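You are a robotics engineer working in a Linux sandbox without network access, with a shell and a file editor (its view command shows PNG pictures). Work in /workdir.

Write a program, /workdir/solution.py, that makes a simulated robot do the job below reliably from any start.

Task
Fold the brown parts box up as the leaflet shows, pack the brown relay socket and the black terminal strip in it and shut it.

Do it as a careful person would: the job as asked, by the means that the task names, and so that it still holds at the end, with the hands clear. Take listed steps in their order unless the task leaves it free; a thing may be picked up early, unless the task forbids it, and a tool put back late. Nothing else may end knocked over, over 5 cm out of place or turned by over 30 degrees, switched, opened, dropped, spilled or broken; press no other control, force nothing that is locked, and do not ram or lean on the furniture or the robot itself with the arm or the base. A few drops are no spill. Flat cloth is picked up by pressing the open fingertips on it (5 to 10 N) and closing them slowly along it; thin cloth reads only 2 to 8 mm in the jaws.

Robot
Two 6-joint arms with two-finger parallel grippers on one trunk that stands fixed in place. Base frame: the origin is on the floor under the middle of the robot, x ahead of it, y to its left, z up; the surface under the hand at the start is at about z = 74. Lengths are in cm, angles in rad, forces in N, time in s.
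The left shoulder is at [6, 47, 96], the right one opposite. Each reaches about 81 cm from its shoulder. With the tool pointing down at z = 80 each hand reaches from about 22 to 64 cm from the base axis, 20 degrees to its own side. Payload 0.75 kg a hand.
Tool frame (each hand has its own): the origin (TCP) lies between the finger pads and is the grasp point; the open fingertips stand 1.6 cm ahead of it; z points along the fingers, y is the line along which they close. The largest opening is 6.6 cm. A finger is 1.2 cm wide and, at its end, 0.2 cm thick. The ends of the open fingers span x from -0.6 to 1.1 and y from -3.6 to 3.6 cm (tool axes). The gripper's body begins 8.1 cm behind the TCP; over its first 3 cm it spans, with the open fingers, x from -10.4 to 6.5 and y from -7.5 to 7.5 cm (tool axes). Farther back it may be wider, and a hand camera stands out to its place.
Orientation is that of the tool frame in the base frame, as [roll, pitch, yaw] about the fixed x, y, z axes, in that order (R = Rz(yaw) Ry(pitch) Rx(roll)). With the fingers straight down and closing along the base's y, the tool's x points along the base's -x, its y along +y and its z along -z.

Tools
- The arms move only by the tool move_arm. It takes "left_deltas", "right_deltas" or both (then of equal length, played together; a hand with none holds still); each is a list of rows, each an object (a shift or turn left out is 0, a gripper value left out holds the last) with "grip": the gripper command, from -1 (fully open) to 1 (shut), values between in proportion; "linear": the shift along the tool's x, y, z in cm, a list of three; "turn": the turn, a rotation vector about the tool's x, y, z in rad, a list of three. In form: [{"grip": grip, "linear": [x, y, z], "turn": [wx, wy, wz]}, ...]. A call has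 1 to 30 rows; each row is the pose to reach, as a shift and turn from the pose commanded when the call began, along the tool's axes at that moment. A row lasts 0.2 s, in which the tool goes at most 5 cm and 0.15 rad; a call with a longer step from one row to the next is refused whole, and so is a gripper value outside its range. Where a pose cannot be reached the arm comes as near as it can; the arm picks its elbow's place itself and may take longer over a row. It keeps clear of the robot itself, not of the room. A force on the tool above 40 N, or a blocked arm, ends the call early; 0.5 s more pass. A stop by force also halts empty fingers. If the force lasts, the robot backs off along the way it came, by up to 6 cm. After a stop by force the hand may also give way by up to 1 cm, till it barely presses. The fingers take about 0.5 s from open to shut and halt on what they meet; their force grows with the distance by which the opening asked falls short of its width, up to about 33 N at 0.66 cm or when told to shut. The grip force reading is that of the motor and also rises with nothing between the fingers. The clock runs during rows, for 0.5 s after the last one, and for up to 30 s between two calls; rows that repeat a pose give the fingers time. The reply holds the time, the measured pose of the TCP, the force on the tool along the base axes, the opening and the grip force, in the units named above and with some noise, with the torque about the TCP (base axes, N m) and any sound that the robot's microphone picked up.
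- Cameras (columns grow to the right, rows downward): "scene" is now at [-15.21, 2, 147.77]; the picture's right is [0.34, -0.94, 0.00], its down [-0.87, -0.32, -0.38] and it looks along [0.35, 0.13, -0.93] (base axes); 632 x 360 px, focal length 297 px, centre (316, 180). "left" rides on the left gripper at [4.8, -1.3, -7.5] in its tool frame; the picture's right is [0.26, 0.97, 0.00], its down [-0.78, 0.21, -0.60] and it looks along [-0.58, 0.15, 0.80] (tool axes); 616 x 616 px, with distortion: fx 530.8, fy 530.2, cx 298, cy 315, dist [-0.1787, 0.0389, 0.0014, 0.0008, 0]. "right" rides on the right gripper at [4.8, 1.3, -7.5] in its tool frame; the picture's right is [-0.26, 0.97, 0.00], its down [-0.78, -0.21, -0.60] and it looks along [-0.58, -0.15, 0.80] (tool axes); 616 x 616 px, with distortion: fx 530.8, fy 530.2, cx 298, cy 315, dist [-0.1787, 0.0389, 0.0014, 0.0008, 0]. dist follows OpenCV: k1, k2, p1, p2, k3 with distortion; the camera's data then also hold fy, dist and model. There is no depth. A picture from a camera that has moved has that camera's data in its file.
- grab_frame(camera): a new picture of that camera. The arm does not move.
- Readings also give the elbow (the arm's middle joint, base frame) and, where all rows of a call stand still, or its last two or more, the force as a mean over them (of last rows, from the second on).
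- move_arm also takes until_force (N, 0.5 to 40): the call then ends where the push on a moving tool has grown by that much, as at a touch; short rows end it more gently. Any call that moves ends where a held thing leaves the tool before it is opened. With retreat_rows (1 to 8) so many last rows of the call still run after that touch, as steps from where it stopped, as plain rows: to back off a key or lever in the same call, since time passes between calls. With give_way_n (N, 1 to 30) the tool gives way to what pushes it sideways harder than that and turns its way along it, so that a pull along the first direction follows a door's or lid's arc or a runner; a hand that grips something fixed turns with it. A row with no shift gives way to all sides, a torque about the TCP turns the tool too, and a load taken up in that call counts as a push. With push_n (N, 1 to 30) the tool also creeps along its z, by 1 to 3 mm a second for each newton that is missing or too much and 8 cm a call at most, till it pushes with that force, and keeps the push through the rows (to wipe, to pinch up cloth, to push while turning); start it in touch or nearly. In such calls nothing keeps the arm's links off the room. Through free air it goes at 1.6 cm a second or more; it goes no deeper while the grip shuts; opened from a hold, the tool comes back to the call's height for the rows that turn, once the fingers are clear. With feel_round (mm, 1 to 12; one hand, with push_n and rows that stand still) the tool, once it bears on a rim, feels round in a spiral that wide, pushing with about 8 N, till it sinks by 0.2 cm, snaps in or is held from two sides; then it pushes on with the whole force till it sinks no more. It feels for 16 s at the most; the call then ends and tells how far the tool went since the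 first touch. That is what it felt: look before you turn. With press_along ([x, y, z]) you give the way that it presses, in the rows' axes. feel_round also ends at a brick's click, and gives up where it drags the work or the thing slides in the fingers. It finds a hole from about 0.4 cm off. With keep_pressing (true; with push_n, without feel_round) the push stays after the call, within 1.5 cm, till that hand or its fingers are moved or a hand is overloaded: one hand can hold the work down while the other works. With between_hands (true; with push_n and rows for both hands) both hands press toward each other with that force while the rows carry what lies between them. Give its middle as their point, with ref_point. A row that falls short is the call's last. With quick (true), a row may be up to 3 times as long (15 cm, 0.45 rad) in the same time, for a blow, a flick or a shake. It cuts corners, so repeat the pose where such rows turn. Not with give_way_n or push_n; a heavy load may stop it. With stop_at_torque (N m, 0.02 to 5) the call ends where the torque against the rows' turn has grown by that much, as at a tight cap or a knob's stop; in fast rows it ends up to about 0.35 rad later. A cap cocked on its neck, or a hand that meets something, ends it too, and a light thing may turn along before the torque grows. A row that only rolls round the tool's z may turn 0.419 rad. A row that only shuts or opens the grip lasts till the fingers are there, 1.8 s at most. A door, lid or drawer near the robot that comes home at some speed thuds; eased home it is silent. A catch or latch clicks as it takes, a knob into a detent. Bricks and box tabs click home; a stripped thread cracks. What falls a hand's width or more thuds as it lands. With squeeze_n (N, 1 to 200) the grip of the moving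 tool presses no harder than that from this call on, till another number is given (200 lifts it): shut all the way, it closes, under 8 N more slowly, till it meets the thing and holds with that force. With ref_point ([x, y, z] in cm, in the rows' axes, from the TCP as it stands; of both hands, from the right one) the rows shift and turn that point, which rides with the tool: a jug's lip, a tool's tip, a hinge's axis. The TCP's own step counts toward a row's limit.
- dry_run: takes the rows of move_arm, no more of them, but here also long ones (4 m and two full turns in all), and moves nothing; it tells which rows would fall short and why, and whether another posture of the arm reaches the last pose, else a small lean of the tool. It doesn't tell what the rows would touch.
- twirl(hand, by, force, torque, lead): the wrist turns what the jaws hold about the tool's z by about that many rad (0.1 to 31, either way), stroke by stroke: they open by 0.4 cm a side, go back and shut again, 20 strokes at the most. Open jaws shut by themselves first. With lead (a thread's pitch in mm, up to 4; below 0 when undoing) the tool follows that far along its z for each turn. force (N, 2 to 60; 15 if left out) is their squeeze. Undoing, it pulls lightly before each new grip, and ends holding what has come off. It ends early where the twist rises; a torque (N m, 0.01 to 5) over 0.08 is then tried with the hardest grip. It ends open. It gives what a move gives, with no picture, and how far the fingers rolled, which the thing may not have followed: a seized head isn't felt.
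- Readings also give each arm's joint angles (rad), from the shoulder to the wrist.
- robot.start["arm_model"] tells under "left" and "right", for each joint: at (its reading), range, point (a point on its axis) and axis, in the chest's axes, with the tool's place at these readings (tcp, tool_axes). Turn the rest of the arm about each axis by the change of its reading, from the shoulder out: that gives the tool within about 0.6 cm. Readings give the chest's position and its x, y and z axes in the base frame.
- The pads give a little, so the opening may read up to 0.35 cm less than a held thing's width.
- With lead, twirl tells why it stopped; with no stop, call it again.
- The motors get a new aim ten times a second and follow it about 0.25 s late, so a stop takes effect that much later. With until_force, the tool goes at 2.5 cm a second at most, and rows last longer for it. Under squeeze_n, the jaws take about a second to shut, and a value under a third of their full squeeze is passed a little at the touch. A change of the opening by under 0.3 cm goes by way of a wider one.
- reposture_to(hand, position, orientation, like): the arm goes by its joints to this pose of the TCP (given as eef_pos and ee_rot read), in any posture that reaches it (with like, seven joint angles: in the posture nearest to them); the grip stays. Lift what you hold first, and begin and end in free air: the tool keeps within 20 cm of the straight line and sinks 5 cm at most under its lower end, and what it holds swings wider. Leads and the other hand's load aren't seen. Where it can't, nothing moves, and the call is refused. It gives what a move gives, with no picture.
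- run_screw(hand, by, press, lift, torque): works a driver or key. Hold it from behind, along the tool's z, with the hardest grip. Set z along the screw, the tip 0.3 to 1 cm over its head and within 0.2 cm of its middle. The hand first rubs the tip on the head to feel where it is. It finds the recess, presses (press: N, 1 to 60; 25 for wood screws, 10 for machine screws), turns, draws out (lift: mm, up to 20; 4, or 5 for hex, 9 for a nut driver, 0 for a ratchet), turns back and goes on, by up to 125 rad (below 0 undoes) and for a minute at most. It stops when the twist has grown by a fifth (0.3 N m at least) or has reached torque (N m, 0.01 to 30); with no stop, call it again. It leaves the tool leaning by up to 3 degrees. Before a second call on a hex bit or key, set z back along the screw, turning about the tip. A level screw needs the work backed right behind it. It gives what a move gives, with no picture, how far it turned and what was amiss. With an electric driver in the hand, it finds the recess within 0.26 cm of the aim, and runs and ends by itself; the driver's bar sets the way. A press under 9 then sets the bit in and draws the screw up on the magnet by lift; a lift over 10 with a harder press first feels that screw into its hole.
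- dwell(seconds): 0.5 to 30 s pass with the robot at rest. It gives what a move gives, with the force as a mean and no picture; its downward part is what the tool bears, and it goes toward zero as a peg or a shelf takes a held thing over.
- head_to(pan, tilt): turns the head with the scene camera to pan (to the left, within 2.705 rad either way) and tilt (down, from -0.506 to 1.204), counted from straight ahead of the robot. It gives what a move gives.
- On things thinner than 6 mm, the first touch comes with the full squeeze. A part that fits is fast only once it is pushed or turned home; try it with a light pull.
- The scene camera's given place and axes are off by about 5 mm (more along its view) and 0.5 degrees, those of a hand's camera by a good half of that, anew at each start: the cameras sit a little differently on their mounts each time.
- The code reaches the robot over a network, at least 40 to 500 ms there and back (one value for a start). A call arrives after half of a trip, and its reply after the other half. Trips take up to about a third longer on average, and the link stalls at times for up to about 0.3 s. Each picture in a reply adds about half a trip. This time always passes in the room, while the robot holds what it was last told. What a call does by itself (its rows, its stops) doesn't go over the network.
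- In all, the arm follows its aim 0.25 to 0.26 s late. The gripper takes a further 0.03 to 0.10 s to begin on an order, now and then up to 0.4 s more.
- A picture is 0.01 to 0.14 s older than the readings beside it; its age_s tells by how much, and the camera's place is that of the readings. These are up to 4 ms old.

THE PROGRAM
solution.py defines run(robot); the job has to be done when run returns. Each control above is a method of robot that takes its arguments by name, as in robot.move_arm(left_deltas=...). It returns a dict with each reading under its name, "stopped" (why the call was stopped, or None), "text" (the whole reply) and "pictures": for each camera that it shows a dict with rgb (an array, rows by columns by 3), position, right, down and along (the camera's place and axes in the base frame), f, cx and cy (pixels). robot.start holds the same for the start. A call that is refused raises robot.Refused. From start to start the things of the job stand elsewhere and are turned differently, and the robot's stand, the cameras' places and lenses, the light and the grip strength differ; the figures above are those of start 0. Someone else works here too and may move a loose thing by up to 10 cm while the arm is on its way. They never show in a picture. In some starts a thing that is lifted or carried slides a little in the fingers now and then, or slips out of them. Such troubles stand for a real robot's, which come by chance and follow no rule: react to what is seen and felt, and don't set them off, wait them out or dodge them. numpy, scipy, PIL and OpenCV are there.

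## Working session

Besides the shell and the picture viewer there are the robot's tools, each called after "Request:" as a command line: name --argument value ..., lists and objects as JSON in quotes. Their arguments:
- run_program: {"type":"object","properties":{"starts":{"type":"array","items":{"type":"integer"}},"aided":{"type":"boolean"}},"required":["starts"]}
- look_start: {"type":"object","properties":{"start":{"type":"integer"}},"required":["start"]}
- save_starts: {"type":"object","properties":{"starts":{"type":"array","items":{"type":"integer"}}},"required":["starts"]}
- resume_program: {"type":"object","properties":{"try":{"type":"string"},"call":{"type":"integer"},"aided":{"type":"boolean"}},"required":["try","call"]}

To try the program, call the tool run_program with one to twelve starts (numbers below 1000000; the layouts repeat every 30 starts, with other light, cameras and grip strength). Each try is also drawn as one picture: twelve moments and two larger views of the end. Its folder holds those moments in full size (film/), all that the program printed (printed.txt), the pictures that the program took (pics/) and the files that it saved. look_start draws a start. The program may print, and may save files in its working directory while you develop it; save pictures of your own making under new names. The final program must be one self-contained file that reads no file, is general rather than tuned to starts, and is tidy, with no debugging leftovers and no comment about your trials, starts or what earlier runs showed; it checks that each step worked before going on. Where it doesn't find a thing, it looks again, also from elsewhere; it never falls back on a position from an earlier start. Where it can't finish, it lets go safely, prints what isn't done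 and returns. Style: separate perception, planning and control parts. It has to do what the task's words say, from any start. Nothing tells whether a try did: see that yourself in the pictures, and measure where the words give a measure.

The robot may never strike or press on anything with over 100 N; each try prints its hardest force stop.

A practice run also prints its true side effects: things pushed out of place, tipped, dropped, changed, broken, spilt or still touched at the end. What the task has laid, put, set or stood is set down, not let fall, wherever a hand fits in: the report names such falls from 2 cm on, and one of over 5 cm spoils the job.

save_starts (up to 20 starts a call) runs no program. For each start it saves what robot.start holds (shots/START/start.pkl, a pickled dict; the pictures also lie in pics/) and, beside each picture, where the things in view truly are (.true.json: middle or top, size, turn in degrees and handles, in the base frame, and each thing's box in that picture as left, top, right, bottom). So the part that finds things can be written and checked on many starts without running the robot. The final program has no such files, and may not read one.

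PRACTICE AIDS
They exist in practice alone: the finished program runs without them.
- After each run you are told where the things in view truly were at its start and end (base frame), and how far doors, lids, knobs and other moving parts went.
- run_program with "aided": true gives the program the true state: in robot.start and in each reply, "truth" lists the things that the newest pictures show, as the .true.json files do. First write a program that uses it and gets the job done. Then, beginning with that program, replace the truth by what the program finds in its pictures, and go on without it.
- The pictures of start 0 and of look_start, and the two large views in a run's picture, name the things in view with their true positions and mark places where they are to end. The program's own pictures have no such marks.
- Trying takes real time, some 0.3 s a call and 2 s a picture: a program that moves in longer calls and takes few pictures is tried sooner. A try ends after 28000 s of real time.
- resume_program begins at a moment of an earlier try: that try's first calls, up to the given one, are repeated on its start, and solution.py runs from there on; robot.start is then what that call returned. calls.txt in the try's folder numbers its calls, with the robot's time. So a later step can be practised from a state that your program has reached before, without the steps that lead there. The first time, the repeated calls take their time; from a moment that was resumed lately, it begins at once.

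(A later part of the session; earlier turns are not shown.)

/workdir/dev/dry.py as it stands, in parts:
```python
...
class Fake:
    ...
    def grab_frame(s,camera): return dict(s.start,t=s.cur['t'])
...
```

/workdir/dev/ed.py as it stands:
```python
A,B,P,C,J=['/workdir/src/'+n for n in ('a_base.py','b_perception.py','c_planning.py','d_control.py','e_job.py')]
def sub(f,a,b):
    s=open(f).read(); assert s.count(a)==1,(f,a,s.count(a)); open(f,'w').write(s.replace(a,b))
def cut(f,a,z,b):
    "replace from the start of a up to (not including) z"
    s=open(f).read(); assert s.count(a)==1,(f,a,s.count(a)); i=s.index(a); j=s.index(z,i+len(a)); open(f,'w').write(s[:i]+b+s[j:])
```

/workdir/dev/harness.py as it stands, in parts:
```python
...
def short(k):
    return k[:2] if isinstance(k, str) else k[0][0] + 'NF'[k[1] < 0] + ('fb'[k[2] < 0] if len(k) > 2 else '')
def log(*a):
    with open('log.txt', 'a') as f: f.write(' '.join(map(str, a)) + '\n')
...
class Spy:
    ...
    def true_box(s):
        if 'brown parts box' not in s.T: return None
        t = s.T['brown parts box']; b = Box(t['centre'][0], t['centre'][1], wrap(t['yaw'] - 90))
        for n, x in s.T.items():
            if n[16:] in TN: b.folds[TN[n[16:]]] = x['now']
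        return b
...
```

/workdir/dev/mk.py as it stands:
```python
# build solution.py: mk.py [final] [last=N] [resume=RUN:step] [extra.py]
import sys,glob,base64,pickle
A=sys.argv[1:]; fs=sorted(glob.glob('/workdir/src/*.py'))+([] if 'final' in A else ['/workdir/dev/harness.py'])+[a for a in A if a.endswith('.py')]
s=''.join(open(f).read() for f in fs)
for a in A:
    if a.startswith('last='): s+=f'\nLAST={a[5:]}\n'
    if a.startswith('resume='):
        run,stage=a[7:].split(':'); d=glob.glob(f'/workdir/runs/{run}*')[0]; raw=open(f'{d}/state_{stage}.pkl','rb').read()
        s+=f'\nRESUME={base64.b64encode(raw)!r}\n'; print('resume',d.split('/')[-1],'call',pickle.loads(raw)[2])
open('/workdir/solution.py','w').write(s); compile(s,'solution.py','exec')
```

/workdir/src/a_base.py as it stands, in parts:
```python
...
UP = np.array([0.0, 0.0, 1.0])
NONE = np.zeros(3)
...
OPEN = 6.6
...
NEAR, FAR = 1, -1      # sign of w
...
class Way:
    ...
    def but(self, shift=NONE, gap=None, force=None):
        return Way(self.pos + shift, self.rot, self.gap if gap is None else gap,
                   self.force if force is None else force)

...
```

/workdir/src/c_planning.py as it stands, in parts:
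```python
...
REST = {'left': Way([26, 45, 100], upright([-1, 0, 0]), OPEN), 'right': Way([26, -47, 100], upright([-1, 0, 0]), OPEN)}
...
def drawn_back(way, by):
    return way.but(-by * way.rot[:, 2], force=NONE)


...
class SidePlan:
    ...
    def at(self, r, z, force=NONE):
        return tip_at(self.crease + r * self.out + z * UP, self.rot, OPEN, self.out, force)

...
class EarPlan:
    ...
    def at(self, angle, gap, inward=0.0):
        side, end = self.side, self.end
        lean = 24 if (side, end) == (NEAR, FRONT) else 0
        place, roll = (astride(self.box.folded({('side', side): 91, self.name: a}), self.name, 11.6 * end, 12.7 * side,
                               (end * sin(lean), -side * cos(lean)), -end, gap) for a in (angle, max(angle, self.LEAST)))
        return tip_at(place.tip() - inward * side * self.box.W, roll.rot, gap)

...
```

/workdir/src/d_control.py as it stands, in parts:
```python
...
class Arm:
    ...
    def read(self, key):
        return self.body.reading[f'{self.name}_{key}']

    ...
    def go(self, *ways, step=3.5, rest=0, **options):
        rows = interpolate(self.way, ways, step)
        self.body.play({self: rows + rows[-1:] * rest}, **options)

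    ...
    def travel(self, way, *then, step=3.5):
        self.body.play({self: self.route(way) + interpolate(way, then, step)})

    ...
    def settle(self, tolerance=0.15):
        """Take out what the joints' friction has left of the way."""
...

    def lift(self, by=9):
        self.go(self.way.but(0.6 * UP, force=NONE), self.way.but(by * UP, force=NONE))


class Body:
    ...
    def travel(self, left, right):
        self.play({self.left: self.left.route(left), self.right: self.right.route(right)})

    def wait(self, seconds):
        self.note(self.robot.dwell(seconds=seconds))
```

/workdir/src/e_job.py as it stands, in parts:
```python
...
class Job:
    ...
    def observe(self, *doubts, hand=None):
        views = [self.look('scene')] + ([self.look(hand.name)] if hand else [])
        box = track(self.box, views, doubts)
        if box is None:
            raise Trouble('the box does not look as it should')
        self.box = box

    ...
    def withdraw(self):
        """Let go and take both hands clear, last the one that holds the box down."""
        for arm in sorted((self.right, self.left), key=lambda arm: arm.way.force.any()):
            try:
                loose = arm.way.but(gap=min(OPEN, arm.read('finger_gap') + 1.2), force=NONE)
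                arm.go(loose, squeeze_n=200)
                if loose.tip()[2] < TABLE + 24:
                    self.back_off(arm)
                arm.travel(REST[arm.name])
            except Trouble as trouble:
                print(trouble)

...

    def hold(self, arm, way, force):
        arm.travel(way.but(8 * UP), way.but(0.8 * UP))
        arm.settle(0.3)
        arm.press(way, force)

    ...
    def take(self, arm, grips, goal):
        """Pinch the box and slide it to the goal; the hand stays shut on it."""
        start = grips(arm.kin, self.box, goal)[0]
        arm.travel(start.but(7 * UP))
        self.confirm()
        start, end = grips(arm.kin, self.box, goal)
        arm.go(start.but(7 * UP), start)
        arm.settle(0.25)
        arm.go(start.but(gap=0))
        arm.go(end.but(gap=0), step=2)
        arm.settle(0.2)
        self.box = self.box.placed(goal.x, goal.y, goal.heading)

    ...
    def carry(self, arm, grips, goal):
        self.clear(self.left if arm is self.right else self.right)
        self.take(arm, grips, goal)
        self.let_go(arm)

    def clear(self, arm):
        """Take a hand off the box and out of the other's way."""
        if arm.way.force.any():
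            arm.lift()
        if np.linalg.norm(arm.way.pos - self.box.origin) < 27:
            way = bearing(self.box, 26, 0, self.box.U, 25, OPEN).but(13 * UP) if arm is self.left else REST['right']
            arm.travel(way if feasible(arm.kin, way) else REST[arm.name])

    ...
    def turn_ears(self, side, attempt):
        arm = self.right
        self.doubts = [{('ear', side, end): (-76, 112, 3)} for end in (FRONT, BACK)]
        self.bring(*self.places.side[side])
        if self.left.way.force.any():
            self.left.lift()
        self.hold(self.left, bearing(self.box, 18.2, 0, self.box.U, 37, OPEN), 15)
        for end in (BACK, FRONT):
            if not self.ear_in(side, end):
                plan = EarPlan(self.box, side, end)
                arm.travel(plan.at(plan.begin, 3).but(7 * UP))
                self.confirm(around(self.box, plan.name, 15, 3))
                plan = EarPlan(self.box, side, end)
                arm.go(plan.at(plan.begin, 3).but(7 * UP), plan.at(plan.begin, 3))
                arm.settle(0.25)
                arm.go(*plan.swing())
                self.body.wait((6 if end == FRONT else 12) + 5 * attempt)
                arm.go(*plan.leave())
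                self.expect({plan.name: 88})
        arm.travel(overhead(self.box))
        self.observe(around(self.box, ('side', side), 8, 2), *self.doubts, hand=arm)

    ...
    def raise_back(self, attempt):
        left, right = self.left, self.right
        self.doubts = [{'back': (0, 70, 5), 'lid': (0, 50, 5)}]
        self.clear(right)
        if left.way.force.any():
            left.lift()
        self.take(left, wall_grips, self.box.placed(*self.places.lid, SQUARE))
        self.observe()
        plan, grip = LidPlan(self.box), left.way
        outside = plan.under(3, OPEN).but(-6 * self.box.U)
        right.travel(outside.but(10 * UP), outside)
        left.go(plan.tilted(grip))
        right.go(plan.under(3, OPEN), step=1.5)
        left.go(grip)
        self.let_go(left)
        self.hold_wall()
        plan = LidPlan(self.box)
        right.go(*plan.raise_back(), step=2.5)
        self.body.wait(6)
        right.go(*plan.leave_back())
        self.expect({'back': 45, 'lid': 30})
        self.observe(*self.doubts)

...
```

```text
truly, at the start (base frame, cm): brown parts box middle [34.2, -14.2, 74.1], turned -167.0 degrees; brown relay socket middle [31.9, 18.7, 75.9], turned 102.0 degrees; brown parts box inside top [34.3, -14.4, 74.3], turned -167.0 degrees; black terminal strip middle [42.3, 19.8, 75.9], turned 177.0 degrees; order board middle [37.3, 19.5, 74.5], turned 97.0 degrees; brown parts box inner wall middle [30.4, 1.9, 74.1], turned to -0.0 degrees (shut 90.0, open 0.0); brown parts box wall top middle [31.1, -1.1, 74.1], turned to -0.0 degrees (shut 90.0, open 0.0); brown parts box front wall middle [31.8, -4.1, 74.1], turned to -0.0 degrees (shut 90.0, open 0.0); brown parts box right side middle [22.6, -17.0, 74.1], turned to -0.0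 degrees (shut 90.0, open 0.0); brown parts box left front ear middle [43.4, -1.5, 74.1], turned to -0.0 degrees (shut 90.0, open 0.0); brown parts box right back ear middle [25.0, -27.0, 74.1], turned to 0.0 degrees (shut 90.0, open 0.0); brown parts box back wall middle [36.6, -24.4, 74.1], turned to -0.0 degrees (shut 90.0, open 0.0); brown parts box left side middle [45.8, -11.5, 74.1], turned to -0.0 degrees (shut 90.0, open 0.0); brown parts box left back ear middle [48.2, -21.5, 74.1], turned to 0.0 degrees (shut 90.0, open 0.0); brown parts box lid middle [38.9, -34.0, 74.1], turned to 0.0 degrees (shut 90.0, open 0.0); brown parts box right lid wing middle [28.5, -36.8, 74.1], turned to 0.0 degrees (shut 90.0, open 0.0)
truly, at the end (base frame, cm): brown parts box middle [34.6, -7.1, 74.2], turned -179.0 degrees; brown relay socket middle [31.9, 18.7, 75.9], turned 102.0 degrees; brown parts box inside top [34.6, -7.3, 74.3], turned -179.0 degrees; black terminal strip middle [42.3, 19.8, 75.9], turned 177.0 degrees; brown parts box lid flap middle [34.8, -30.9, 88.7], turned to -19.5 degrees (shut 90.0, open 0.0); brown parts box right lid wing middle [26.1, -23.0, 83.7], turned to 92.4 degrees (shut 90.0, open 0.0); brown parts box lid middle [34.7, -24.3, 82.1], turned to 23.7 degrees (shut 90.0, open 0.0); brown parts box left lid wing middle [45.4, -23.8, 82.9], turned to 24.3 degrees (shut 90.0, open 0.0); order board middle [37.3, 19.5, 74.5], turned 97.0 degrees; brown parts box back wall middle [34.7, -17.2, 75.4], turned to 26.2 degrees (shut 90.0, open 0.0); brown parts box right back ear middle [28.4, -14.5, 76.9], turned to 89.9 degrees (shut 90.0, open 0.0); brown parts box left back ear middle [40.9, -14.4, 76.9], turned to 89.7 degrees (shut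 90.0, open 0.0); folded blue t-shirt middle [40.2, 79.9, 76.9], turned -179.0 degrees
truly, parts that move: brown parts box inner wall turns from 90 (shut) to 0 (open) degrees: -0 at the start, -0 to 109.7 on the way, 84.5 at the end; brown parts box wall top turns from 90 (shut) to 0 (open) degrees: -0 at the start, -0.1 to 97.1 on the way, 94.9 at the end; brown parts box front wall turns from 90 (shut) to 0 (open) degrees: -0 at the start, -3.4 to 90.8 on the way, 89.5 at the end; brown parts box right side turns from 90 (shut) to 0 (open) degrees: -0 at the start, -0 to 158 on the way, 90.1 at the end; brown parts box left front ear turns from 90 (shut) to 0 (open) degrees: -0 at the start, -69.9 to 154.4 on the way, 89.6 at the end; brown parts box right back ear turns from 90 (shut) to 0 (open) degrees: 0 at the start, -35.7 to 155.6 on the way, 89.9 at the end; brown parts box back wall turns from 90 (shut) to 0 (open) degrees: -0 at the start, -1.1 to 46.5 on the way, 26.2 at the end; brown parts box left side turns from 90 (shut) to 0 (open) degrees: -0 at the start, -0 to 158.3 on the way, 90.2 at the end
folding a wing: the box has been moved
folding a wing: the right hand cannot reach
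folding a wing: the right hand cannot reach
folding a wing: the right hand cannot reach
Not done from 10 folding a wing
```

```bash
cd /workdir && for s in 34 47 48 41 40 37 39 35 36 31 49 33; do echo "-- $s"; awk '/== 9 /{f=1} f' runs/064_start$s/log.txt | grep -v "^==" | awk '/ W held/{h=$3" "$4" "$5" "$6} / W left/{print "   held",h,"->",$2,$3,$4,$5,$6,$7} /^!!/{print; exit} /fold_wing(<fold_wing)?(\+r)? /{if ($0 ~ /w[NF]9|w[NF]8|w[NF]7/) print "      ",$3,$NF}' | head -24; done
```

```text
-- 34
   held ba47.0 li28.9 wN153.5 wF0.2 -> left115 ba47.0 li27.2 wN92.0 wF0.2 stale
       fold_wing<fold_wing wN92-4
       fold_wing+r fl-21+9
   held ba37.3 li23.6 wN91.9 wF154.2 -> left115 ba33.1 li24.3 wN91.9 wF92.4 fresh
       fold_wing<fold_wing wF92+1
       fold_wing+r wF92-2
   held ba33.6 li19.2 wN91.9 wF152.8 -> left100 ba34.6 li22.8 wN91.9 wF73.3 fresh
       fold_wing<fold_wing wF73+6
       fold_wing+r wF73+0
   held ba32.4 li19.3 wN91.8 wF154.4 -> left115 ba32.4 li22.4 wN91.8 wF80.4 fresh
       fold_wing<fold_wing wF80+2
       fold_wing+r wF80-2
!! folding a wing: the box has been moved
-- 47
   held ba43.3 li33.5 wN153.8 wF0.4 -> left115 ba43.3 li27.7 wN92.1 wF0.4 stale
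       fold_wing<fold_wing wN92-5
       fold_wing+r wN92-3
   held ba37.5 li24.8 wN92.1 wF154.4 -> left115 ba33.0 li24.9 wN92.1 wF92.3 fresh
       fold_wing<fold_wing wF92+2
       fold_wing+r wF92-2
   held ba30.8 li20.1 wN92.0 wF154.0 -> left100 ba32.5 li22.1 wN92.0 wF92.1 fresh
       fold_wing<fold_wing wF92+2
       fold_wing+r wF92+3
   held ba30.3 li20.2 wN91.9 wF154.2 -> left115 ba30.3 li23.3 wN91.9 wF78.9 fresh
       fold_wing<fold_wing wF79-1
       fold_wing+r wF79+0
   held ba28.4 li24.6 wN91.8 wF156.2 -> left100 ba32.5 li23.0 wN91.8 wF75.6 fresh
       fold_wing<fold_wing wF76+5
       fold_wing+r wF76+2
   held ba28.3 li21.9 wN91.8 wF155.8 -> left115 ba28.3 li25.7 wN91.8 wF93.2 fresh
       fold_wing<fold_wing wF93-2
       fold_wing+r wF93-2
!! folding a wing: the box has been moved
-- 48
   held ba48.0 li27.9 wN151.4 wF0.2 -> left115 ba48.0 li25.7 wN90.7 wF0.2 stale
       fold_wing<fold_wing wN91-4
       fold_wing+r wN91-2
   held ba38.1 li27.3 wN90.6 wF154.9 -> left115 ba33.0 li24.2 wN90.6 wF92.8 fresh
       fold_wing<fold_wing wF93+1
       fold_wing+r wF93-1
   held ba33.5 li19.6 wN90.5 wF154.1 -> left100 ba33.7 li23.3 wN90.5 wF74.2 fresh
       fold_wing<fold_wing wF74-0
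       fold_wing+r fl-20+9
   held ba33.5 li18.2 wN90.5 wF153.7 -> left115 ba33.5 li23.3 wN90.5 wF78.4 fresh
       fold_wing<fold_wing wF78+1
       fold_wing+r wF78-1
   held ba31.3 li22.8 wN90.4 wF155.5 -> left100 ba31.8 li22.4 wN90.4 wF93.2 fresh
       fold_wing<fold_wing wF93+0
       fold_wing+r wF93+0
   held ba29.3 li23.1 wN90.4 wF155.3 -> left115 ba29.3 li22.5 wN90.4 wF83.1 fresh
       fold_wing<fold_wing wF83-1
       fold_wing+r wF83-1
   held ba29.2 li23.0 wN90.3 wF155.4 -> left100 ba31.1 li22.4 wN90.3 wF90.9 fresh
       fold_wing<fold_wing wF91-0
       fold_wing+r wF91+0
-- 41
   held ba46.2 li29.7 wN152.1 wF0.4 -> left115 ba38.3 li27.5 wN91.1 wF0.4 stale
       fold_wing<fold_wing wN91-5
       fold_wing+r fl-20+14
   held ba34.5 li28.8 wN91.1 wF154.7 -> left115 ba34.2 li28.9 wN91.1 wF88.0 fresh
       fold_wing<fold_wing wF88+2
       fold_wing+r wF88-3
   held ba32.4 li24.2 wN91.0 wF155.2 -> left100 ba33.0 li23.7 wN91.0 wF75.2 fresh
       fold_wing<fold_wing wF75+4
       fold_wing+r fl-21+13
   held ba30.6 li22.9 wN90.9 wF155.1 -> left115 ba30.6 li22.8 wN90.9 wF82.2 fresh
       fold_wing<fold_wing wF82+2
       fold_wing+r wF82-1
   held ba29.3 li23.1 wN90.9 wF155.5 -> left100 ba33.1 li23.6 wN90.9 wF75.1 fresh
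       fold_wing<fold_wing wF75+1
       fold_wing+r fl-21+9
   held ba28.4 li25.4 wN90.8 wF155.5 -> left115 ba28.4 li22.9 wN90.8 wF85.3 fresh
       fold_wing<fold_wing wF85-0
       fold_wing+r wF85-1
   held ba28.9 li24.4 wN90.8 wF155.4 -> left100 ba32.7 li23.3 wN90.8 wF75.0 fresh
       fold_wing<fold_wing wF75+1
       fold_wing+r wF75-0
   held ba31.1 li21.3 wN90.7 wF154.6 -> left100 ba31.2 li22.5 wN90.7 wF93.1 fresh
       fold_wing<fold_wing wF93+0
       fold_wing+r wF93-0
-- 40
   held ba44.8 li31.6 wN154.1 wF0.5 -> left115 ba37.3 li27.2 wN92.3 wF0.5 stale
       fold_wing<fold_wing wN92-2
       fold_wing+r fl-20+12
   held ba36.6 li24.6 wN92.3 wF155.9 -> left115 ba34.3 li27.3 wN92.2 wF87.4 fresh
       fold_wing<fold_wing wF87-1
       fold_wing+r fl-21+16
   held ba34.6 li18.5 wN92.1 wF154.1 -> left100 ba32.6 li24.7 wN92.1 wF73.7 fresh
       fold_wing<fold_wing wF74-0
       fold_wing+r wF74-0
   held ba31.8 li20.0 wN92.0 wF155.5 -> left115 ba31.8 li25.2 wN92.0 wF93.1 fresh
       fold_wing<fold_wing wF93-0
       fold_wing+r fl-18+12
!! folding a wing: the right hand cannot reach
-- 37
   held ba47.6 li28.8 wN153.6 wF0.4 -> left115 ba39.2 li27.0 wN92.0 wF0.4 fresh
       fold_wing<fold_wing wN92-4
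       fold_wing+r fl-21+18
   held ba39.5 li22.7 wN92.0 wF154.8 -> left115 ba33.2 li26.4 wN92.0 wF92.8 fresh
       fold_wing<fold_wing wF93-0
       fold_wing+r fl-21+11
   held ba31.8 li21.8 wN91.8 wF154.3 -> left100 ba26.1 li25.8 wN91.8 wF92.3 fresh
       fold_wing<fold_wing wF92-1
       fold_wing+r wF92+0
!! folding a wing: the right hand cannot reach
-- 39
   held ba45.7 li30.7 wN153.7 wF0.3 -> left115 ba45.7 li27.4 wN92.1 wF0.3 stale
       fold_wing<fold_wing wN92-3
       fold_wing+r fl-21+8
   held ba38.9 li24.9 wN92.1 wF155.5 -> left115 ba33.0 li23.8 wN92.0 wF93.2 fresh
       fold_wing<fold_wing wF93-0
       fold_wing+r wF93-2
   held ba34.4 li17.1 wN92.0 wF153.7 -> left100 ba33.4 li23.2 wN92.0 wF73.5 fresh
       fold_wing<fold_wing wF74-3
       fold_wing+r wF74-0
       fold_wing wF74-1
!! folding a wing: the right hand cannot reach
-- 35
   held ba48.6 li28.6 wN153.4 wF0.3 -> left115 ba48.6 li27.8 wN91.9 wF0.3 stale
       fold_wing<fold_wing wN92-3
       fold_wing+r fl-22+10
   held ba38.1 li24.8 wN91.8 wF155.2 -> left115 ba33.2 li23.8 wN91.8 wF93.0 fresh
       fold_wing<fold_wing wF93-0
       fold_wing+r wF93-1
   held ba31.5 li21.8 wN91.7 wF154.3 -> left100 ba34.2 li24.4 wN91.7 wF74.3 fresh
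       fold_wing<fold_wing wF74+1
       fold_wing+r wF74-1
   held ba31.2 li21.1 wN91.7 wF154.6 -> left115 ba31.2 li23.2 wN91.7 wF81.7 fresh
       fold_wing<fold_wing wF82-1
       fold_wing+r wF82-2
   held ba30.8 li24.2 wN91.6 wF155.0 -> left100 ba33.3 li23.7 wN91.6 wF74.9 fresh
       fold_wing<fold_wing wF75-3
       fold_wing+r wF75-1
   held ba31.3 li22.8 wN91.6 wF154.5 -> left115 ba31.3 li23.2 wN91.6 wF81.7 fresh
       fold_wing<fold_wing wF82-1
       fold_wing+r wF82-2
   held ba31.8 li20.6 wN91.5 wF154.3 -> left100 ba31.9 li24.0 wN91.5 wF92.2 fresh
       fold_wing<fold_wing wF92-1
       fold_wing+r fl-23+8
-- 36
   held ba46.5 li29.2 wN153.2 wF0.4 -> left115 ba46.5 li27.0 wN91.7 wF0.4 stale
       fold_wing<fold_wing wN92-5
       fold_wing+r fl-21+13
   held ba37.5 li22.6 wN91.7 wF155.6 -> left115 ba33.1 li22.4 wN91.7 wF93.3 fresh
       fold_wing<fold_wing wF93-2
       fold_wing+r wF93-2
   held ba31.3 li19.8 wN91.6 wF154.5 -> left100 ba34.1 li23.9 wN91.6 wF74.3 fresh
       fold_wing<fold_wing wF74+0
       fold_wing+r wF74+1
   held ba32.5 li18.0 wN91.6 wF153.9 -> left115 ba32.5 li23.0 wN91.6 wF75.7 fresh
       fold_wing<fold_wing wF76-1
       fold_wing+r wF76-1
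   held ba32.2 li19.1 wN91.5 wF154.9 -> left100 ba33.2 li23.0 wN91.5 wF74.7 fresh
       fold_wing<fold_wing wF75-1
       fold_wing+r fl-21+10
   held ba31.2 li19.4 wN91.5 wF154.5 -> left115 ba31.2 li22.2 wN91.5 wF92.2 fresh
       fold_wing<fold_wing wF92-2
       fold_wing+r wF92-1
   held ba30.9 li21.2 wN91.4 wF154.9 -> left100 ba32.4 li22.9 wN91.4 wF74.6 fresh
       fold_wing<fold_wing wF75-3
       fold_wing+r wF75+0
   held ba38.6 li9.7 wN91.4 wF149.3 -> left100 ba30.3 li16.2 wN91.4 wF92.6 fresh
       fold_wing<fold_wing wF93+0
       fold_wing+r wF93+0
-- 31
   held ba48.3 li28.8 wN153.6 wF0.5 -> left115 ba48.3 li27.8 wN92.0 wF0.5 stale
       fold_wing<fold_wing wN92-5
       fold_wing+r fl-21+13
   held ba38.8 li24.1 wN92.0 wF154.8 -> left115 ba33.2 li23.7 wN92.0 wF92.8 fresh
       fold_wing<fold_wing wF93-1
       fold_wing+r wF93-3
   held ba32.7 li19.6 wN91.9 wF153.4 -> left100 ba34.3 li24.6 wN91.9 wF73.6 fresh
       fold_wing<fold_wing wF74+2
       fold_wing+r wF74-0
   held ba33.9 li18.8 wN91.9 wF153.3 -> left115 ba33.9 li23.0 wN91.9 wF81.5 fresh
       fold_wing<fold_wing wF82-1
       fold_wing+r wF82-2
!! folding a wing: the box has been moved
-- 49
   held ba47.6 li28.4 wN154.0 wF0.3 -> left115 ba38.3 li27.5 wN92.2 wF0.3 stale
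       fold_wing<fold_wing wN92-3
       fold_wing+r fl-20+12
   held ba37.1 li25.5 wN92.2 wF155.1 -> left115 ba33.0 li23.9 wN92.2 wF93.0 fresh
       fold_wing<fold_wing wF93+0
       fold_wing+r wF93-2
   held ba34.2 li17.8 wN92.1 wF152.4 -> left100 ba34.4 li23.6 wN92.1 wF72.4 fresh
       fold_wing<fold_wing wF72-3
       fold_wing+r wF72-1
   held ba35.3 li16.9 wN91.9 wF152.5 -> left115 ba35.3 li23.5 wN91.9 wF79.5 fresh
       fold_wing<fold_wing wF80+1
       fold_wing+r wF80-1
   held ba34.8 li18.4 wN91.9 wF152.9 -> left100 ba33.7 li23.7 wN91.9 wF72.9 fresh
       fold_wing<fold_wing wF73-1
       fold_wing+r wF73-0
       fold_wing wF73-3
!! folding a wing: the box has been moved
-- 33
   held ba46.5 li29.5 wN154.8 wF0.4 -> left115 ba46.5 li28.3 wN92.8 wF0.4 stale
       fold_wing<fold_wing wN93-4
       fold_wing+r fl-20+8
   held ba36.5 li28.6 wN92.8 wF155.2 -> left115 ba33.0 li24.8 wN92.7 wF93.1 fresh
       fold_wing<fold_wing wF93-1
       fold_wing+r wF93-3
   held ba32.8 li19.8 wN92.6 wF154.3 -> left100 ba34.3 li23.2 wN92.6 wF74.2 fresh
       fold_wing<fold_wing wF74-3
       fold_wing+r fl-21+10
   held ba28.8 li24.4 wN92.6 wF155.2 -> left115 ba28.8 li23.9 wN92.6 wF79.8 fresh
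       fold_wing<fold_wing wF80-5
       fold_wing+r wF80-2
!! folding a wing: the box has been moved
```

```bash
cd /workdir && awk '/== 10 /{f=1} f' runs/064_start41/log.txt | cut -c1-200 | head -40; grep "fold_wing" runs/064_start41/moves.txt | tail -32 | cut -c1-170
```

```text
== 10 folding a wing call 274 t559
   W held ba34.5 li28.8 wN91.1 wF154.7 fresh (36.3,-9.4,91)
   W left115 ba34.2 li28.9 wN91.1 wF88.0 fresh (36.2,-9.4,91)
#283 t601 fold_wing<fold_wing (36.2+0.08,-9.4-0.00,91-0.8) ba34+0 li29-1 fl-20+5 wF88+2
#285 t601 fold_wing+r (36.2+0.08,-9.4+0.01,91-0.5) wF88-3
#291 t614 fold_wing (36.2+0.02,-9.5+0.05,90-0.0) ba33+1 li25-1 fl-20+6 wF18+2
   W held ba32.4 li24.2 wN91.0 wF155.2 fresh (36.1,-9.5,90)
   W left100 ba33.0 li23.7 wN91.0 wF75.2 fresh (36.1,-9.6,90)
#300 t654 fold_wing<fold_wing (36.1+0.01,-9.6+0.09,90-0.7) ba33+2 li24-3 fl-21+13 wF75+4
#302 t654 fold_wing+r (36.1+0.09,-9.6+0.10,90-0.6) wF75-1 fl-21+13
#308 t667 fold_wing (36.1+0.06,-9.5+0.01,90-0.2) ba32+0 li23-1 fl-21+8 wF15+1
   W held ba30.6 li22.9 wN90.9 wF155.1 fresh (36.1,-9.6,90)
   W left115 ba30.6 li22.8 wN90.9 wF82.2 fresh (36.0,-9.6,90)
#316 t705 fold_wing<fold_wing (36.0+0.07,-9.6+0.06,90-0.8) ba31+2 li23+0 fl-21+3 wF82+2
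#318 t705 fold_wing+r (36.0+0.07,-9.6+0.09,90-0.4) wF82-1
#325 t719 fold_wing (36.0+0.04,-9.6+0.06,90-0.8) ba32-1 li22+1 fl-21+4 wF14+1
   W held ba29.3 li23.1 wN90.9 wF155.5 fresh (35.9,-9.6,89)
   W left100 ba33.1 li23.6 wN90.9 wF75.1 fresh (35.9,-9.6,89)
#333 t758 fold_wing<fold_wing (35.9+0.07,-9.6+0.04,89+0.0) ba33-1 li24-0 fl-21+9 wF75+1
#335 t758 fold_wing+r (35.9+0.12,-9.6+0.06,89+0.2) wF75-0 fl-21+9
#342 t772 fold_wing (35.9+0.05,-9.6+0.01,89-0.1) ba32-1 li24+0 fl-21+5 wF16+3
   W held ba28.4 li25.4 wN90.8 wF155.5 fresh (35.9,-9.6,89)
   W left115 ba28.4 li22.9 wN90.8 wF85.3 fresh (35.9,-9.6,89)
#351 t811 fold_wing<fold_wing (35.9-0.00,-9.6-0.01,89-0.2) ba28+2 li23+2 fl-22+1 wF85-0
#353 t811 fold_wing+r (35.9-0.00,-9.6+0.02,89+0.0) wF85-1
#362 t826 fold_wing (35.8+0.04,-9.6-0.03,89-0.5) ba31-1 li24+1 fl-22+2 wF14-0
   W held ba28.9 li24.4 wN90.8 wF155.4 fresh (35.8,-9.6,89)
   W left100 ba32.7 li23.3 wN90.8 wF75.0 fresh (35.8,-9.6,89)
#370 t865 fold_wing<fold_wing (35.8+0.02,-9.6+0.02,89-0.6) ba33-2 li23+1 fl-22+5 wF75+1
#372 t865 fold_wing+r (35.8+0.07,-9.6-0.01,89-0.6) wF75-0
   W held ba31.1 li21.3 wN90.7 wF154.6 fresh (35.7,-9.7,88)
   W left100 ba31.2 li22.5 wN90.7 wF93.1 fresh (35.7,-9.6,88)
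#380 t903 fold_wing<fold_wing (35.7+0.01,-9.6+0.01,88-0.1) ba31-1 li22+1 fl-22+4 wF93+0
#382 t903 fold_wing+r (35.7+0.17,-9.6-0.01,88-0.1) wF93-0
#389 t917 fold_wing (35.7+0.05,-9.6+0.02,89-0.5) ba31-1 li22+1 fl-22+4 wF12+0
   W held ba28.3 li22.7 wN90.7 wF155.2 fresh (35.7,-9.6,88)
   W left100 ba31.2 li23.6 wN90.7 wF74.7 fresh (35.7,-9.6,88)
#397 t955 fold_wing<fold_wing (35.7-0.01,-9.6-0.00,88+0.1) ba31-0 li24-0 fl-22+4 wF75+4
#399 t955 fold_wing+r (35.7+0.08,-9.6+0.05,88+0.1) wF75-0
#405 t968 fold_wing (35.6+0.06,-9.6+0.03,88-0.2) ba30-0 li24+0 fl-22+5 wF14+1
406 swing<fold_wing r tip[ 46.7 -27.9  86.1] e[-0.2   0.21 -0.07] r[-0.1 -0.2  0.3] F[7.5, 0.3, -0.9] g4.0 f0.1
407 swing<fold_wing r tip[ 46.7 -28.   86.2] e[-0.21  0.1   0.06] r[-0.1  0.2  0.1] F[-5.7, -0.9, -0.1] g4.0 f0.0
408 swing<fold_wing r tip[ 46.9 -28.1  86.2] e[-0.08  0.04  0.04] r[-0.2  0.4 -0.2] F[-6.7, -0.4, 0.1] g0.18 f32.9
409 swing<fold_wing r tip[ 40.3 -27.7  86.5] e[-0.01 -0.2   0.01] r[ 0.   0.5 -0.6] F[4.1, 1.9, -0.4] g0.19 f33.2
412 swing<fold_wing r tip[ 41.  -27.   93.6] e[0.07 0.03 0.28] r[ 0.  -0.2 -0.1] F[0.0, 0.8, -2.4] g2.54 f0.1
417 fold_wing r tip[ 43.4 -26.3  87.3] e[-0.01 -0.15 -0.19] r[ 0.1 -0.   0.1] F[1.3, -0.1, 2.4] g4.03 f0.0
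418 fold_wing r tip[ 43.3 -26.3  87.1] e[-0.15 -0.08 -0.43] r[-0.1  0.3  0.4] F[0.3, -0.4, 2.3] g0.3 f1.1
419 fold_wing r tip[ 46.5 -29.6  84.7] e[-0.26  0.26 -0.13] r[0.1 0.3 0.7] F[-0.5, 0.7, 0.8] g0.34 f2.6
421 fold_wing r tip[ 49.6 -33.6  88.9] e[ 0.06 -0.31 -0.07] r[-0.1  0.  -0.4] F[-5.4, -0.1, 0.7] g3.05 f0.0
423 swing<fold_wing r tip[ 46.7 -28.5  85.5] e[-0.18  0.06 -0.34] r[0.  0.1 0.2] F[6.3, 1.2, -2.2] g4.0 f0.1
424 swing<fold_wing r tip[ 46.9 -28.5  85.9] e[-0.04  0.06  0.12] r[ 0.2 -0.2  0.3] F[-1.4, -0.3, -1.8] g4.0 f0.0
425 swing<fold_wing r tip[ 46.9 -28.5  86. ] e[-0.    0.05  0.15] r[ 0.2 -0.3  0.2] F[-0.8, 0.7, 1.2] g0.19 f33.1
426 swing<fold_wing r tip[ 40.3 -28.   86. ] e[ 0.03 -0.06 -0.1 ] r[-0.3  0.2  0. ] F[4.0, 0.8, 0.2] g0.2 f32.9
429 swing<fold_wing r tip[ 42.6 -27.3  93.5] e[0.17 0.14 0.23] r[-0.2  0.2 -0.2] F[-0.1, 0.0, -2.0] g2.47 f0.0
434 fold_wing r tip[ 43.5 -26.1  87.5] e[-0.03 -0.16 -0.09] r[-0.2  0.4  0. ] F[0.2, -0.4, 1.3] g3.96 f0.2
435 fold_wing r tip[ 43.5 -26.1  87.4] e[-0.05 -0.09 -0.21] r[-0.   0.3  0.2] F[0.0, 0.7, 0.9] g0.36 f0.2
436 fold_wing r tip[ 47.  -29.7  84.8] e[ 0.02 -0.09 -0.15] r[-0.2  0.3 -0.4] F[1.9, -0.2, 1.1] g0.45 f0.3
438 fold_wing r tip[ 49.8 -33.3  89. ] e[ 0.13 -0.24 -0.1 ] r[-0.3  0.1 -0.4] F[-6.0, -0.4, 0.9] g3.03 f0.0
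440 swing<fold_wing r tip[ 46.5 -28.1  86. ] e[-0.27  0.22  0.07] r[0.1 0.  0.1] F[6.6, 1.0, -2.1] g3.98 f0.1
441 swing<fold_wing r tip[ 46.8 -28.3  86.1] e[ 0.01 -0.    0.14] r[-0.2 -0.  -0.1] F[-6.5, -0.7, 0.5] g3.98 f0.0
442 swing<fold_wing r tip[ 46.8 -28.4  86. ] e[ 0.03 -0.02  0.04] r[-0.2  0.1 -0.1] F[-2.9, 0.3, 1.0] g0.2 f33.1
443 swing<fold_wing r tip[ 40.2 -27.7  86.2] e[ 0.03 -0.19 -0.18] r[-0.1  0.3 -0.2] F[2.6, 1.4, 0.5] g0.21 f33.1
446 swing<fold_wing r tip[ 40.7 -27.2  93.5] e[-0.01  0.01  0.28] r[-0.1  0.  -0.3] F[0.1, -0.3, -2.0] g2.58 f0.0
451 fold_wing r tip[ 43.2 -26.2  87.8] e[-0.21 -0.04  0.28] r[-0.   0.2  0.2] F[0.8, 0.7, 1.6] g4.05 f0.1
452 fold_wing r tip[ 43.4 -26.   87.3] e[ 0.02  0.11 -0.14] r[ 0.  -0.1  0.5] F[-2.4, -1.2, 0.4] g4.05 f0.1
453 fold_wing r tip[ 43.5 -26.   87.4] e[ 0.06  0.12 -0.12] r[-0.  -0.1  0.6] F[-2.6, -1.9, 1.2] g0.34 f2.1
454 fold_wing r tip[ 46.7 -29.7  84.6] e[-0.11  0.13 -0.24] r[-0.1  0.2  0.1] F[-0.1, 0.6, 0.9] g0.34 f2.2
456 fold_wing r tip[ 49.6 -33.5  89. ] e[ 0.13 -0.27  0.05] r[-0.1  0.2 -0.2] F[-6.3, 0.0, 0.8] g3.02 f0.1
458 swing<fold_wing r tip[ 46.7 -28.5  86. ] e[-0.13 -0.05  0.19] r[-0.  -0.   0.5] F[6.2, 1.7, -1.6] g3.99 f0.1
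459 swing<fold_wing r tip[ 46.6 -28.4  85.9] e[-0.22  0.03  0.09] r[ 0.2 -0.   0.3] F[5.6, 1.0, 0.4] g0.2 f33.1
460 swing<fold_wing r tip[ 40.2 -28.2  86. ] e[ 0.   -0.31 -0.06] r[-0.1  0.3 -0.5] F[4.1, 1.8, -1.2] g0.19 f33.3
463 swing<fold_wing r tip[ 42.3 -27.4  93.3] e[-0.1   0.05  0.09] r[-0.3 -0.1  0.1] F[0.2, 0.3, -2.3] g2.57 f0.0
```

```bash
cd /workdir && for s in 31 34 49 39 37; do echo "-- $s"; awk '/== 10 /{f=1} f' runs/064_start$s/log.txt | grep -v " W \|+r" | cut -c1-150 | awk '/^!!/{g=1} {a[NR]=$0} END{for(i=1;i<=NR;i++) if (a[i] ~ /^!!/) {s=i; break}; for(i=s-3;i<=NR && i<s+22;i++) print a[i]}'; done
```

```text
-- 31
#312 t721 fold_wing<fold_wing (35.2-0.05,-9.7-0.30,87-1.3) ba34-3 li23+2 fl-22+6 wF82-1
#320 t735 fold_wing (35.1-0.05,-9.7-0.27,86-1.2) ba32-1 li24+1 fl-22+6 wF14+1
#322 t740 confirm<take (32.5+0.00,-8.8-0.25,82-0.8) 
!! folding a wing: the box has been moved
#329 t752 review (32.5+0.04,-8.8-0.21,82-0.6) ba36-5 li24+5 fl-22+4 wF14+1
#331 t758 confirm<take (32.5-0.00,-8.8-0.24,82-0.7) 
#337 t765 bring<fold_wing (35.3-0.04,-9.7-0.36,90-0.8) 
#339 t769 confirm<hold_wall (35.3-0.04,-9.7-0.34,90-0.8) 
#349 t811 fold_wing<fold_wing (35.2-0.07,-9.8-0.37,90-1.7) ba34+0 li23-0 fl-22+3 wF75+2
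#357 t824 fold_wing (35.1-0.05,-9.9-0.30,89-1.3) ba32+1 li23-3 fl-22+12 wF17+4
#365 t863 fold_wing<fold_wing (34.9-0.06,-9.9-0.29,88-1.0) ba34-3 li24+3 fl-22+3 wF73-1
#373 t876 fold_wing (34.9-0.15,-9.9-0.29,88-1.2) ba32+1 li24-2 fl-22+7 wF13-0
#381 t915 fold_wing<fold_wing (34.7-0.09,-10.0-0.24,87-1.0) ba33-2 li24+1 fl-22+9 wF82-2
#390 t929 fold_wing (34.6-0.06,-10.0-0.27,87-1.4) ba32-2 li24+2 fl-22+5 wF13+3
#398 t968 fold_wing<fold_wing (34.5-0.07,-10.0-0.31,86-1.2) ba33-3 li24+2 fl-22+6 wF75-1
#406 t982 fold_wing (34.4-0.09,-10.1-0.22,85-1.0) ba31+2 li23-3 fl-22+11 wF16+1
#408 t987 confirm<take (30.3-0.02,-8.6-0.07,87-0.9) fl-22+11
!! folding a wing: the box has been moved
#415 t999 review (30.3+0.00,-8.6-0.06,87-0.6) ba36-2 li24+1 fl-22+9 wF16+1
#417 t1005 confirm<take (30.3-0.01,-8.6-0.09,87-0.8) fl-22+9
#423 t1013 bring<fold_wing (35.4-0.00,-9.8-0.30,91-1.4) fl-22+9
#425 t1017 confirm<hold_wall (35.4-0.02,-9.8-0.30,91-1.4) fl-22+9
#435 t1059 fold_wing<fold_wing (35.3-0.13,-9.9-0.32,90-1.3) ba35-2 li23-1 fl-22+9 wF86+1
#443 t1073 fold_wing (35.2-0.07,-9.9-0.33,90-1.7) ba31-0 li24+0 fl-22+7 wF14+3
#451 t1112 fold_wing<fold_wing (35.0-0.05,-10.0-0.30,89-1.4) ba31-2 li23+2 fl-22+2 wF74-1
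-- 34
#328 t757 fold_wing<fold_wing (34.6+0.05,-10.0-0.09,85-0.2) ba32-0 li22-0 fl-22+4 wF80+2
#337 t772 fold_wing (34.6+0.03,-10.0-0.07,85-0.3) ba32-1 li22+0 fl-22+4 wF15-1
#339 t777 confirm<take (34.0+0.02,-9.7-0.06,78+0.7) 
!! folding a wing: the box has been moved
#346 t789 review (34.0+0.04,-9.7+0.02,78+1.0) ba35-4 li24+3 fl-22+4 wF15-2
#348 t795 confirm<take (34.0+0.04,-9.7-0.03,78+0.7) 
#356 t804 bring<fold_wing (35.2+0.05,-9.9-0.18,89+0.4) 
#358 t808 confirm<hold_wall (35.2+0.05,-9.9-0.15,89+0.3) 
#369 t851 fold_wing<fold_wing (35.1+0.02,-10.0-0.13,89-0.6) ba33+1 li23-2 fl-22+11 wF76+7
#377 t866 fold_wing (35.1-0.01,-10.0-0.13,88+0.3) ba32+0 li23-1 fl-22+4 wF14-2
#385 t905 fold_wing<fold_wing (34.8-0.00,-10.1-0.07,87-0.2) ba32-1 li22+1 fl-22+6 wF91-0
#393 t918 fold_wing (34.7+0.07,-10.1-0.09,87-0.4) ba32-1 li23+0 fl-22+8 wF11+2
#401 t957 fold_wing<fold_wing (34.6+0.03,-10.1-0.14,86-0.3) ba31+1 li23+0 fl-22+7 wF82+2
#409 t972 fold_wing (34.6-0.00,-10.2-0.03,86-0.2) ba31-2 li22+1 fl-22+4 wF14-2
#418 t1012 fold_wing<fold_wing (34.4+0.07,-10.2-0.04,85-0.1) ba32-2 li23+1 fl-22+7 wF88+1
#426 t1025 fold_wing (34.4+0.04,-10.2-0.03,85-0.1) ba31-2 li22+1 fl-22+5 wF15-1
#428 t1030 confirm<take (30.3+0.10,-8.7+0.01,87-0.4) 
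!! folding a wing: the box has been moved
#435 t1042 review (30.3+0.10,-8.7+0.04,87-0.2) ba35-3 li24+2 fl-22+7 wF15-3
#437 t1047 confirm<take (30.3+0.05,-8.7+0.04,87-0.2) 
#442 t1054 bring<fold_wing (35.8+0.01,-9.8-0.10,90+0.0) 
#444 t1058 confirm<hold_wall (35.8+0.02,-9.8-0.12,90-0.1) 
#454 t1101 fold_wing<fold_wing (35.6+0.01,-9.9-0.16,89-0.1) ba32+1 li23-2 fl-22+10 wF84+2
#462 t1116 fold_wing (35.4+0.04,-9.9-0.19,88-0.3) ba31+0 li23+0 fl-22+7 wF14+0
#470 t1154 fold_wing<fold_wing (35.2+0.04,-10.0-0.12,87-0.4) ba30-1 li24+0 fl-22+6 wF88+1
-- 49
#356 t829 fold_wing<fold_wing (35.6-0.69,-10.2-0.33,86-0.7) ba34-1 li24+1 fl-21+3 wF73-1
#364 t843 fold_wing (35.6-0.72,-10.2-0.33,86-0.7) ba20-0 li30-0 fl-21+4 wF73-3
#366 t848 confirm<take (31.1-0.69,-8.8-0.36,88-0.6) 
!! folding a wing: the box has been moved
#373 t860 review (31.1-0.70,-8.8-0.34,88-0.8) ba24-1 li28-0 fl-21+11 wF73-6
#375 t866 confirm<take (31.1-0.75,-8.8-0.35,88-0.7) fl-21+11
#383 t875 bring<fold_wing (36.1-0.76,-9.7-0.37,91-0.5) fl-21+11
#385 t879 confirm<hold_wall (36.1-0.76,-9.7-0.36,91-0.6) fl-21+11
!! folding a wing: the right hand cannot reach
#397 t901 review (35.5-0.69,-8.2-0.34,90-0.7) ba24-0 li28-1 fl-21+10 wF73-2
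#399 t907 confirm<take (35.5-0.69,-8.2-0.37,90-0.8) fl-21+10
#406 t915 bring<fold_wing (36.2-0.75,-9.5-0.45,91-0.7) fl-21+10
#408 t919 confirm<hold_wall (36.2-0.75,-9.5-0.48,91-0.8) fl-21+10
!! folding a wing: the right hand cannot reach
#420 t941 review (35.6-0.69,-8.3-0.37,91-1.2) ba25-0 li28-1 fl-21+8 wF73-0
#422 t946 confirm<hold_wall (35.6-0.69,-8.3-0.36,91-1.2) 
!! folding a wing: the right hand cannot reach
#434 t968 review (35.1-0.72,-7.3-0.28,90-0.8) ba24-1 li28-0 fl-21+9 wF74+0
!! Not done from 10 folding a wing
-- 39
#278 t593 fold_wing (35.5-0.04,-9.9+0.02,88-0.8) ba32+2 li23-4 fl-21+9 wF18+0
#287 t632 fold_wing<fold_wing (35.2+0.01,-10.0+0.04,86-0.2) ba33-1 li23-0 fl-21+8 wF74-3
#297 t646 fold_wing (35.2-0.00,-10.0+0.03,86-0.3) ba20+1 li28-2 fl-21+11 wF74-1
!! folding a wing: the right hand cannot reach
#306 t665 review (35.0-0.02,-9.1+0.09,86-0.5) ba23-1 li27-0 fl-21+10 wF74-4
#308 t670 confirm<hold_wall (35.0-0.02,-9.1+0.08,86-0.6) fl-21+10
!! folding a wing: the right hand cannot reach
#320 t690 review (34.5+0.04,-8.2+0.13,87-0.2) ba25-1 li26-0 fl-21+9 wF74-2
#322 t696 confirm<take (34.5+0.04,-8.2+0.10,87-0.4) fl-21+9
#329 t703 bring<fold_wing (35.4+0.04,-10.0+0.01,90-0.2) fl-21+8
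#331 t707 confirm<hold_wall (35.4+0.04,-10.0-0.01,90-0.2) fl-21+8
!! folding a wing: the right hand cannot reach
#344 t729 review (35.0-0.03,-9.2+0.04,91-1.0) ba26-1 li26+1 fl-21+8 wF74-4
#346 t734 confirm<hold_wall (35.0-0.04,-9.2+0.04,91-1.0) 
!! folding a wing: the right hand cannot reach
#359 t756 review (34.7+0.02,-8.6+0.04,91-0.7) ba26-1 li26+1 fl-21+6 wF74-3
!! Not done from 10 folding a wing
-- 37
#287 t597 fold_wing (35.7-0.21,-9.7+0.09,88-0.1) ba32+4 li24-5 fl-21+15 wF18+2
#295 t635 fold_wing<fold_wing (35.5-0.23,-9.8+0.16,87-0.2) ba26+1 li26-1 fl-19+6 wF92-1
#303 t648 fold_wing (35.4-0.23,-9.8+0.21,86+0.3) ba26+3 li22-4 fl-19+5 wF19-3
!! folding a wing: the right hand cannot reach
#312 t664 review (35.3-0.17,-9.1+0.24,86+0.8) ba29-2 li23+1 fl-19+3 wF19-2
#314 t669 confirm<hold_wall (35.3-0.19,-9.1+0.23,86+0.7) 
#325 t710 fold_wing<fold_wing (35.2-0.20,-9.2+0.24,86-0.2) ba20-1 li27-3 fl-19+4 wF94-0
#333 t724 fold_wing (35.1-0.25,-9.3+0.26,84+0.6) ba18+0 li24-0 fl-19+2 wF14-1
#335 t728 confirm<take (30.3-0.30,-7.4+0.16,78-0.0) 
!! folding a wing: the box has been moved
#342 t739 review (30.3-0.35,-7.4+0.24,78+0.2) ba20+1 li24-2 fl-19+9 wF14+0
#344 t745 confirm<take (30.3-0.32,-7.4+0.17,78-0.4) fl-19+9
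#351 t752 bring<fold_wing (35.8-0.22,-10.0+0.18,90+0.2) fl-19+9
#353 t756 confirm<hold_wall (35.8-0.24,-10.0+0.16,90+0.1) fl-19+9
!! folding a wing: the right hand cannot reach
#366 t777 review (35.4-0.18,-9.0+0.16,90+0.4) ba20-1 li24+0 fl-19+6 wF14+1
#368 t782 confirm<hold_wall (35.4-0.17,-9.0+0.17,90+0.4) 
!! folding a wing: the right hand cannot reach
#381 t803 review (34.9-0.18,-7.7+0.21,90-0.1) ba20-0 li24-1 fl-19+7 wF14-2
!! Not done from 10 folding a wing
```

```bash
cd /workdir
python3 - <<'E'
exec(open('/workdir/dev/ed.py').read())
sub(C,'''    def lift(self, by=9):
        self.go(self.way.but(0.6 * UP, force=NONE), self.way.but(by * UP, force=NONE))''','''    def lift(self, by=9):
        """Come off what the hand bears on, if it does."""
        if self.way.force.any():
            self.go(self.way.but(0.6 * UP, force=NONE), self.way.but(by * UP, force=NONE))''')
sub(J,'''        start = grips(arm.kin, self.box, goal)[0]
        arm.travel''','''        start = grips(arm.kin, self.box, goal)[0]
        arm.lift()
        arm.travel''')
sub(J,'''        if arm.way.force.any():
            arm.lift()
        if np.linalg''','''        arm.lift()
        if np.linalg''')
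sub(J,'''        if self.left.way.force.any():
            self.left.lift()
        self.hold(self.left, bearing''','''        self.hold(self.left, bearing''')
sub(J,'''    def hold(self, arm, way, force):
''','''    def hold(self, arm, way, force):
        arm.lift()
''')
sub(J,'''        if left.way.force.any():
            left.lift()
        self.take(left''','''        self.take(left''')
sub(J,'''        if self.left.way.force.any():
            self.left.lift()
        self.body.travel(REST''','''        self.left.lift()
        self.body.travel(REST''')
sub(J,'''                loose = arm.way.but(gap=min(OPEN, arm.read('finger_gap') + 1.2), force=NONE)
''','''                loose = arm.way.but(UP * (arm.way.force[2] < -8), min(OPEN, arm.read('finger_gap') + 1.2), NONE)
''')
E
grep -n "lift\b\|lift(" src/e_job.py
cat > dev/wingx.py <<'E'

def tw(self, tag, cam='scene'):
    self.body.robot.grab_frame(camera='scene'); t = self.body.robot.true_box(); fresh = self.body.robot.fresh
    if cam != 'scene': self.body.robot.grab_frame(camera=cam)
    log(f'   W#{self.body.robot.n} {tag}', *[f'{short(k)}{t.folds[k]:.1f}' for k in ('back', 'lid', ('wing', 1), ('wing', -1))], f'g{self.right.read("finger_gap")}')
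VAR = ['base']
def swing(self, at, begin, top, gap, seconds, end):
    arm, v = self.right, VAR[0]
    if v.startswith('light'): gap = float(v[5:])
    arm.travel(drawn_back(at(begin, 4), 6), at(begin, 4))
    arm.settle(0.25)
    arm.go(at(begin, gap))
    arm.go(*[at(a, gap) for a in np.linspace(begin, top, math.ceil((top - begin) / 6.5) + 1)[1:]])
    self.body.wait(seconds)
    tw(self, f'held f{arm.read("finger_force")}')
    back = [at(a, 1.4) for a in np.linspace(top - 17, end + 8, 6)]
    if v == 'probe':
        for tag, ways in (('147', [at(top - 10, 0.8)]), ('123', back), ('115', [at(end, 2.5)]), ('d1', [drawn_back(at(end, 2.5), 1.5)]), ('d3', [drawn_back(at(end, 2.5), 3)]), ('d6', [drawn_back(at(end, 2.5), 6)])):
            arm.go(*ways); tw(self, tag, 'right')
    elif v == 'openfirst':
        arm.go(at(top - 3, 0.9), rest=3)
        arm.go(at(top - 10, 0.9), *back, at(end, 2.5), drawn_back(at(end, 2.5), 6))
    elif v == 'shutback':
        arm.go(*[at(a, 0) for a in np.linspace(top, 102, 9)])
        arm.go(at(102, 3), rest=2)
        arm.go(drawn_back(at(102, 3), 6))
    else:
        arm.go(at(top - 10, 0.8), *back, at(end, 2.5), drawn_back(at(end, 2.5), 6))
    tw(self, f'left-{v}')
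Job.swing = swing
_fw = Job.fold_wing
def fold_wing(self, side, attempt):
    _fw(self, side, attempt)
    if side == FAR:
        vs = ['probe', 'light0.2', 'openfirst', 'shutback', 'base', 'light0.33']; k = int(abs(self.body.robot.start['left_eef_pos'][0]) * 100) % 6
        for v in vs[k:] + vs[:k]:
            VAR[0] = v
            _fw(self, side, attempt)
        self.withdraw()
        self.observe()
        raise SystemExit
Job.fold_wing = fold_wing
_run = run
def run(robot):
    with suppress(SystemExit): _run(robot)
E
python3 dev/mk.py last=10 dev/wingx.py
```

```text
136:        arm.lift()
180:        arm.lift()
201:        arm.lift()
336:            left.lift(3)
456:        self.left.lift()
```

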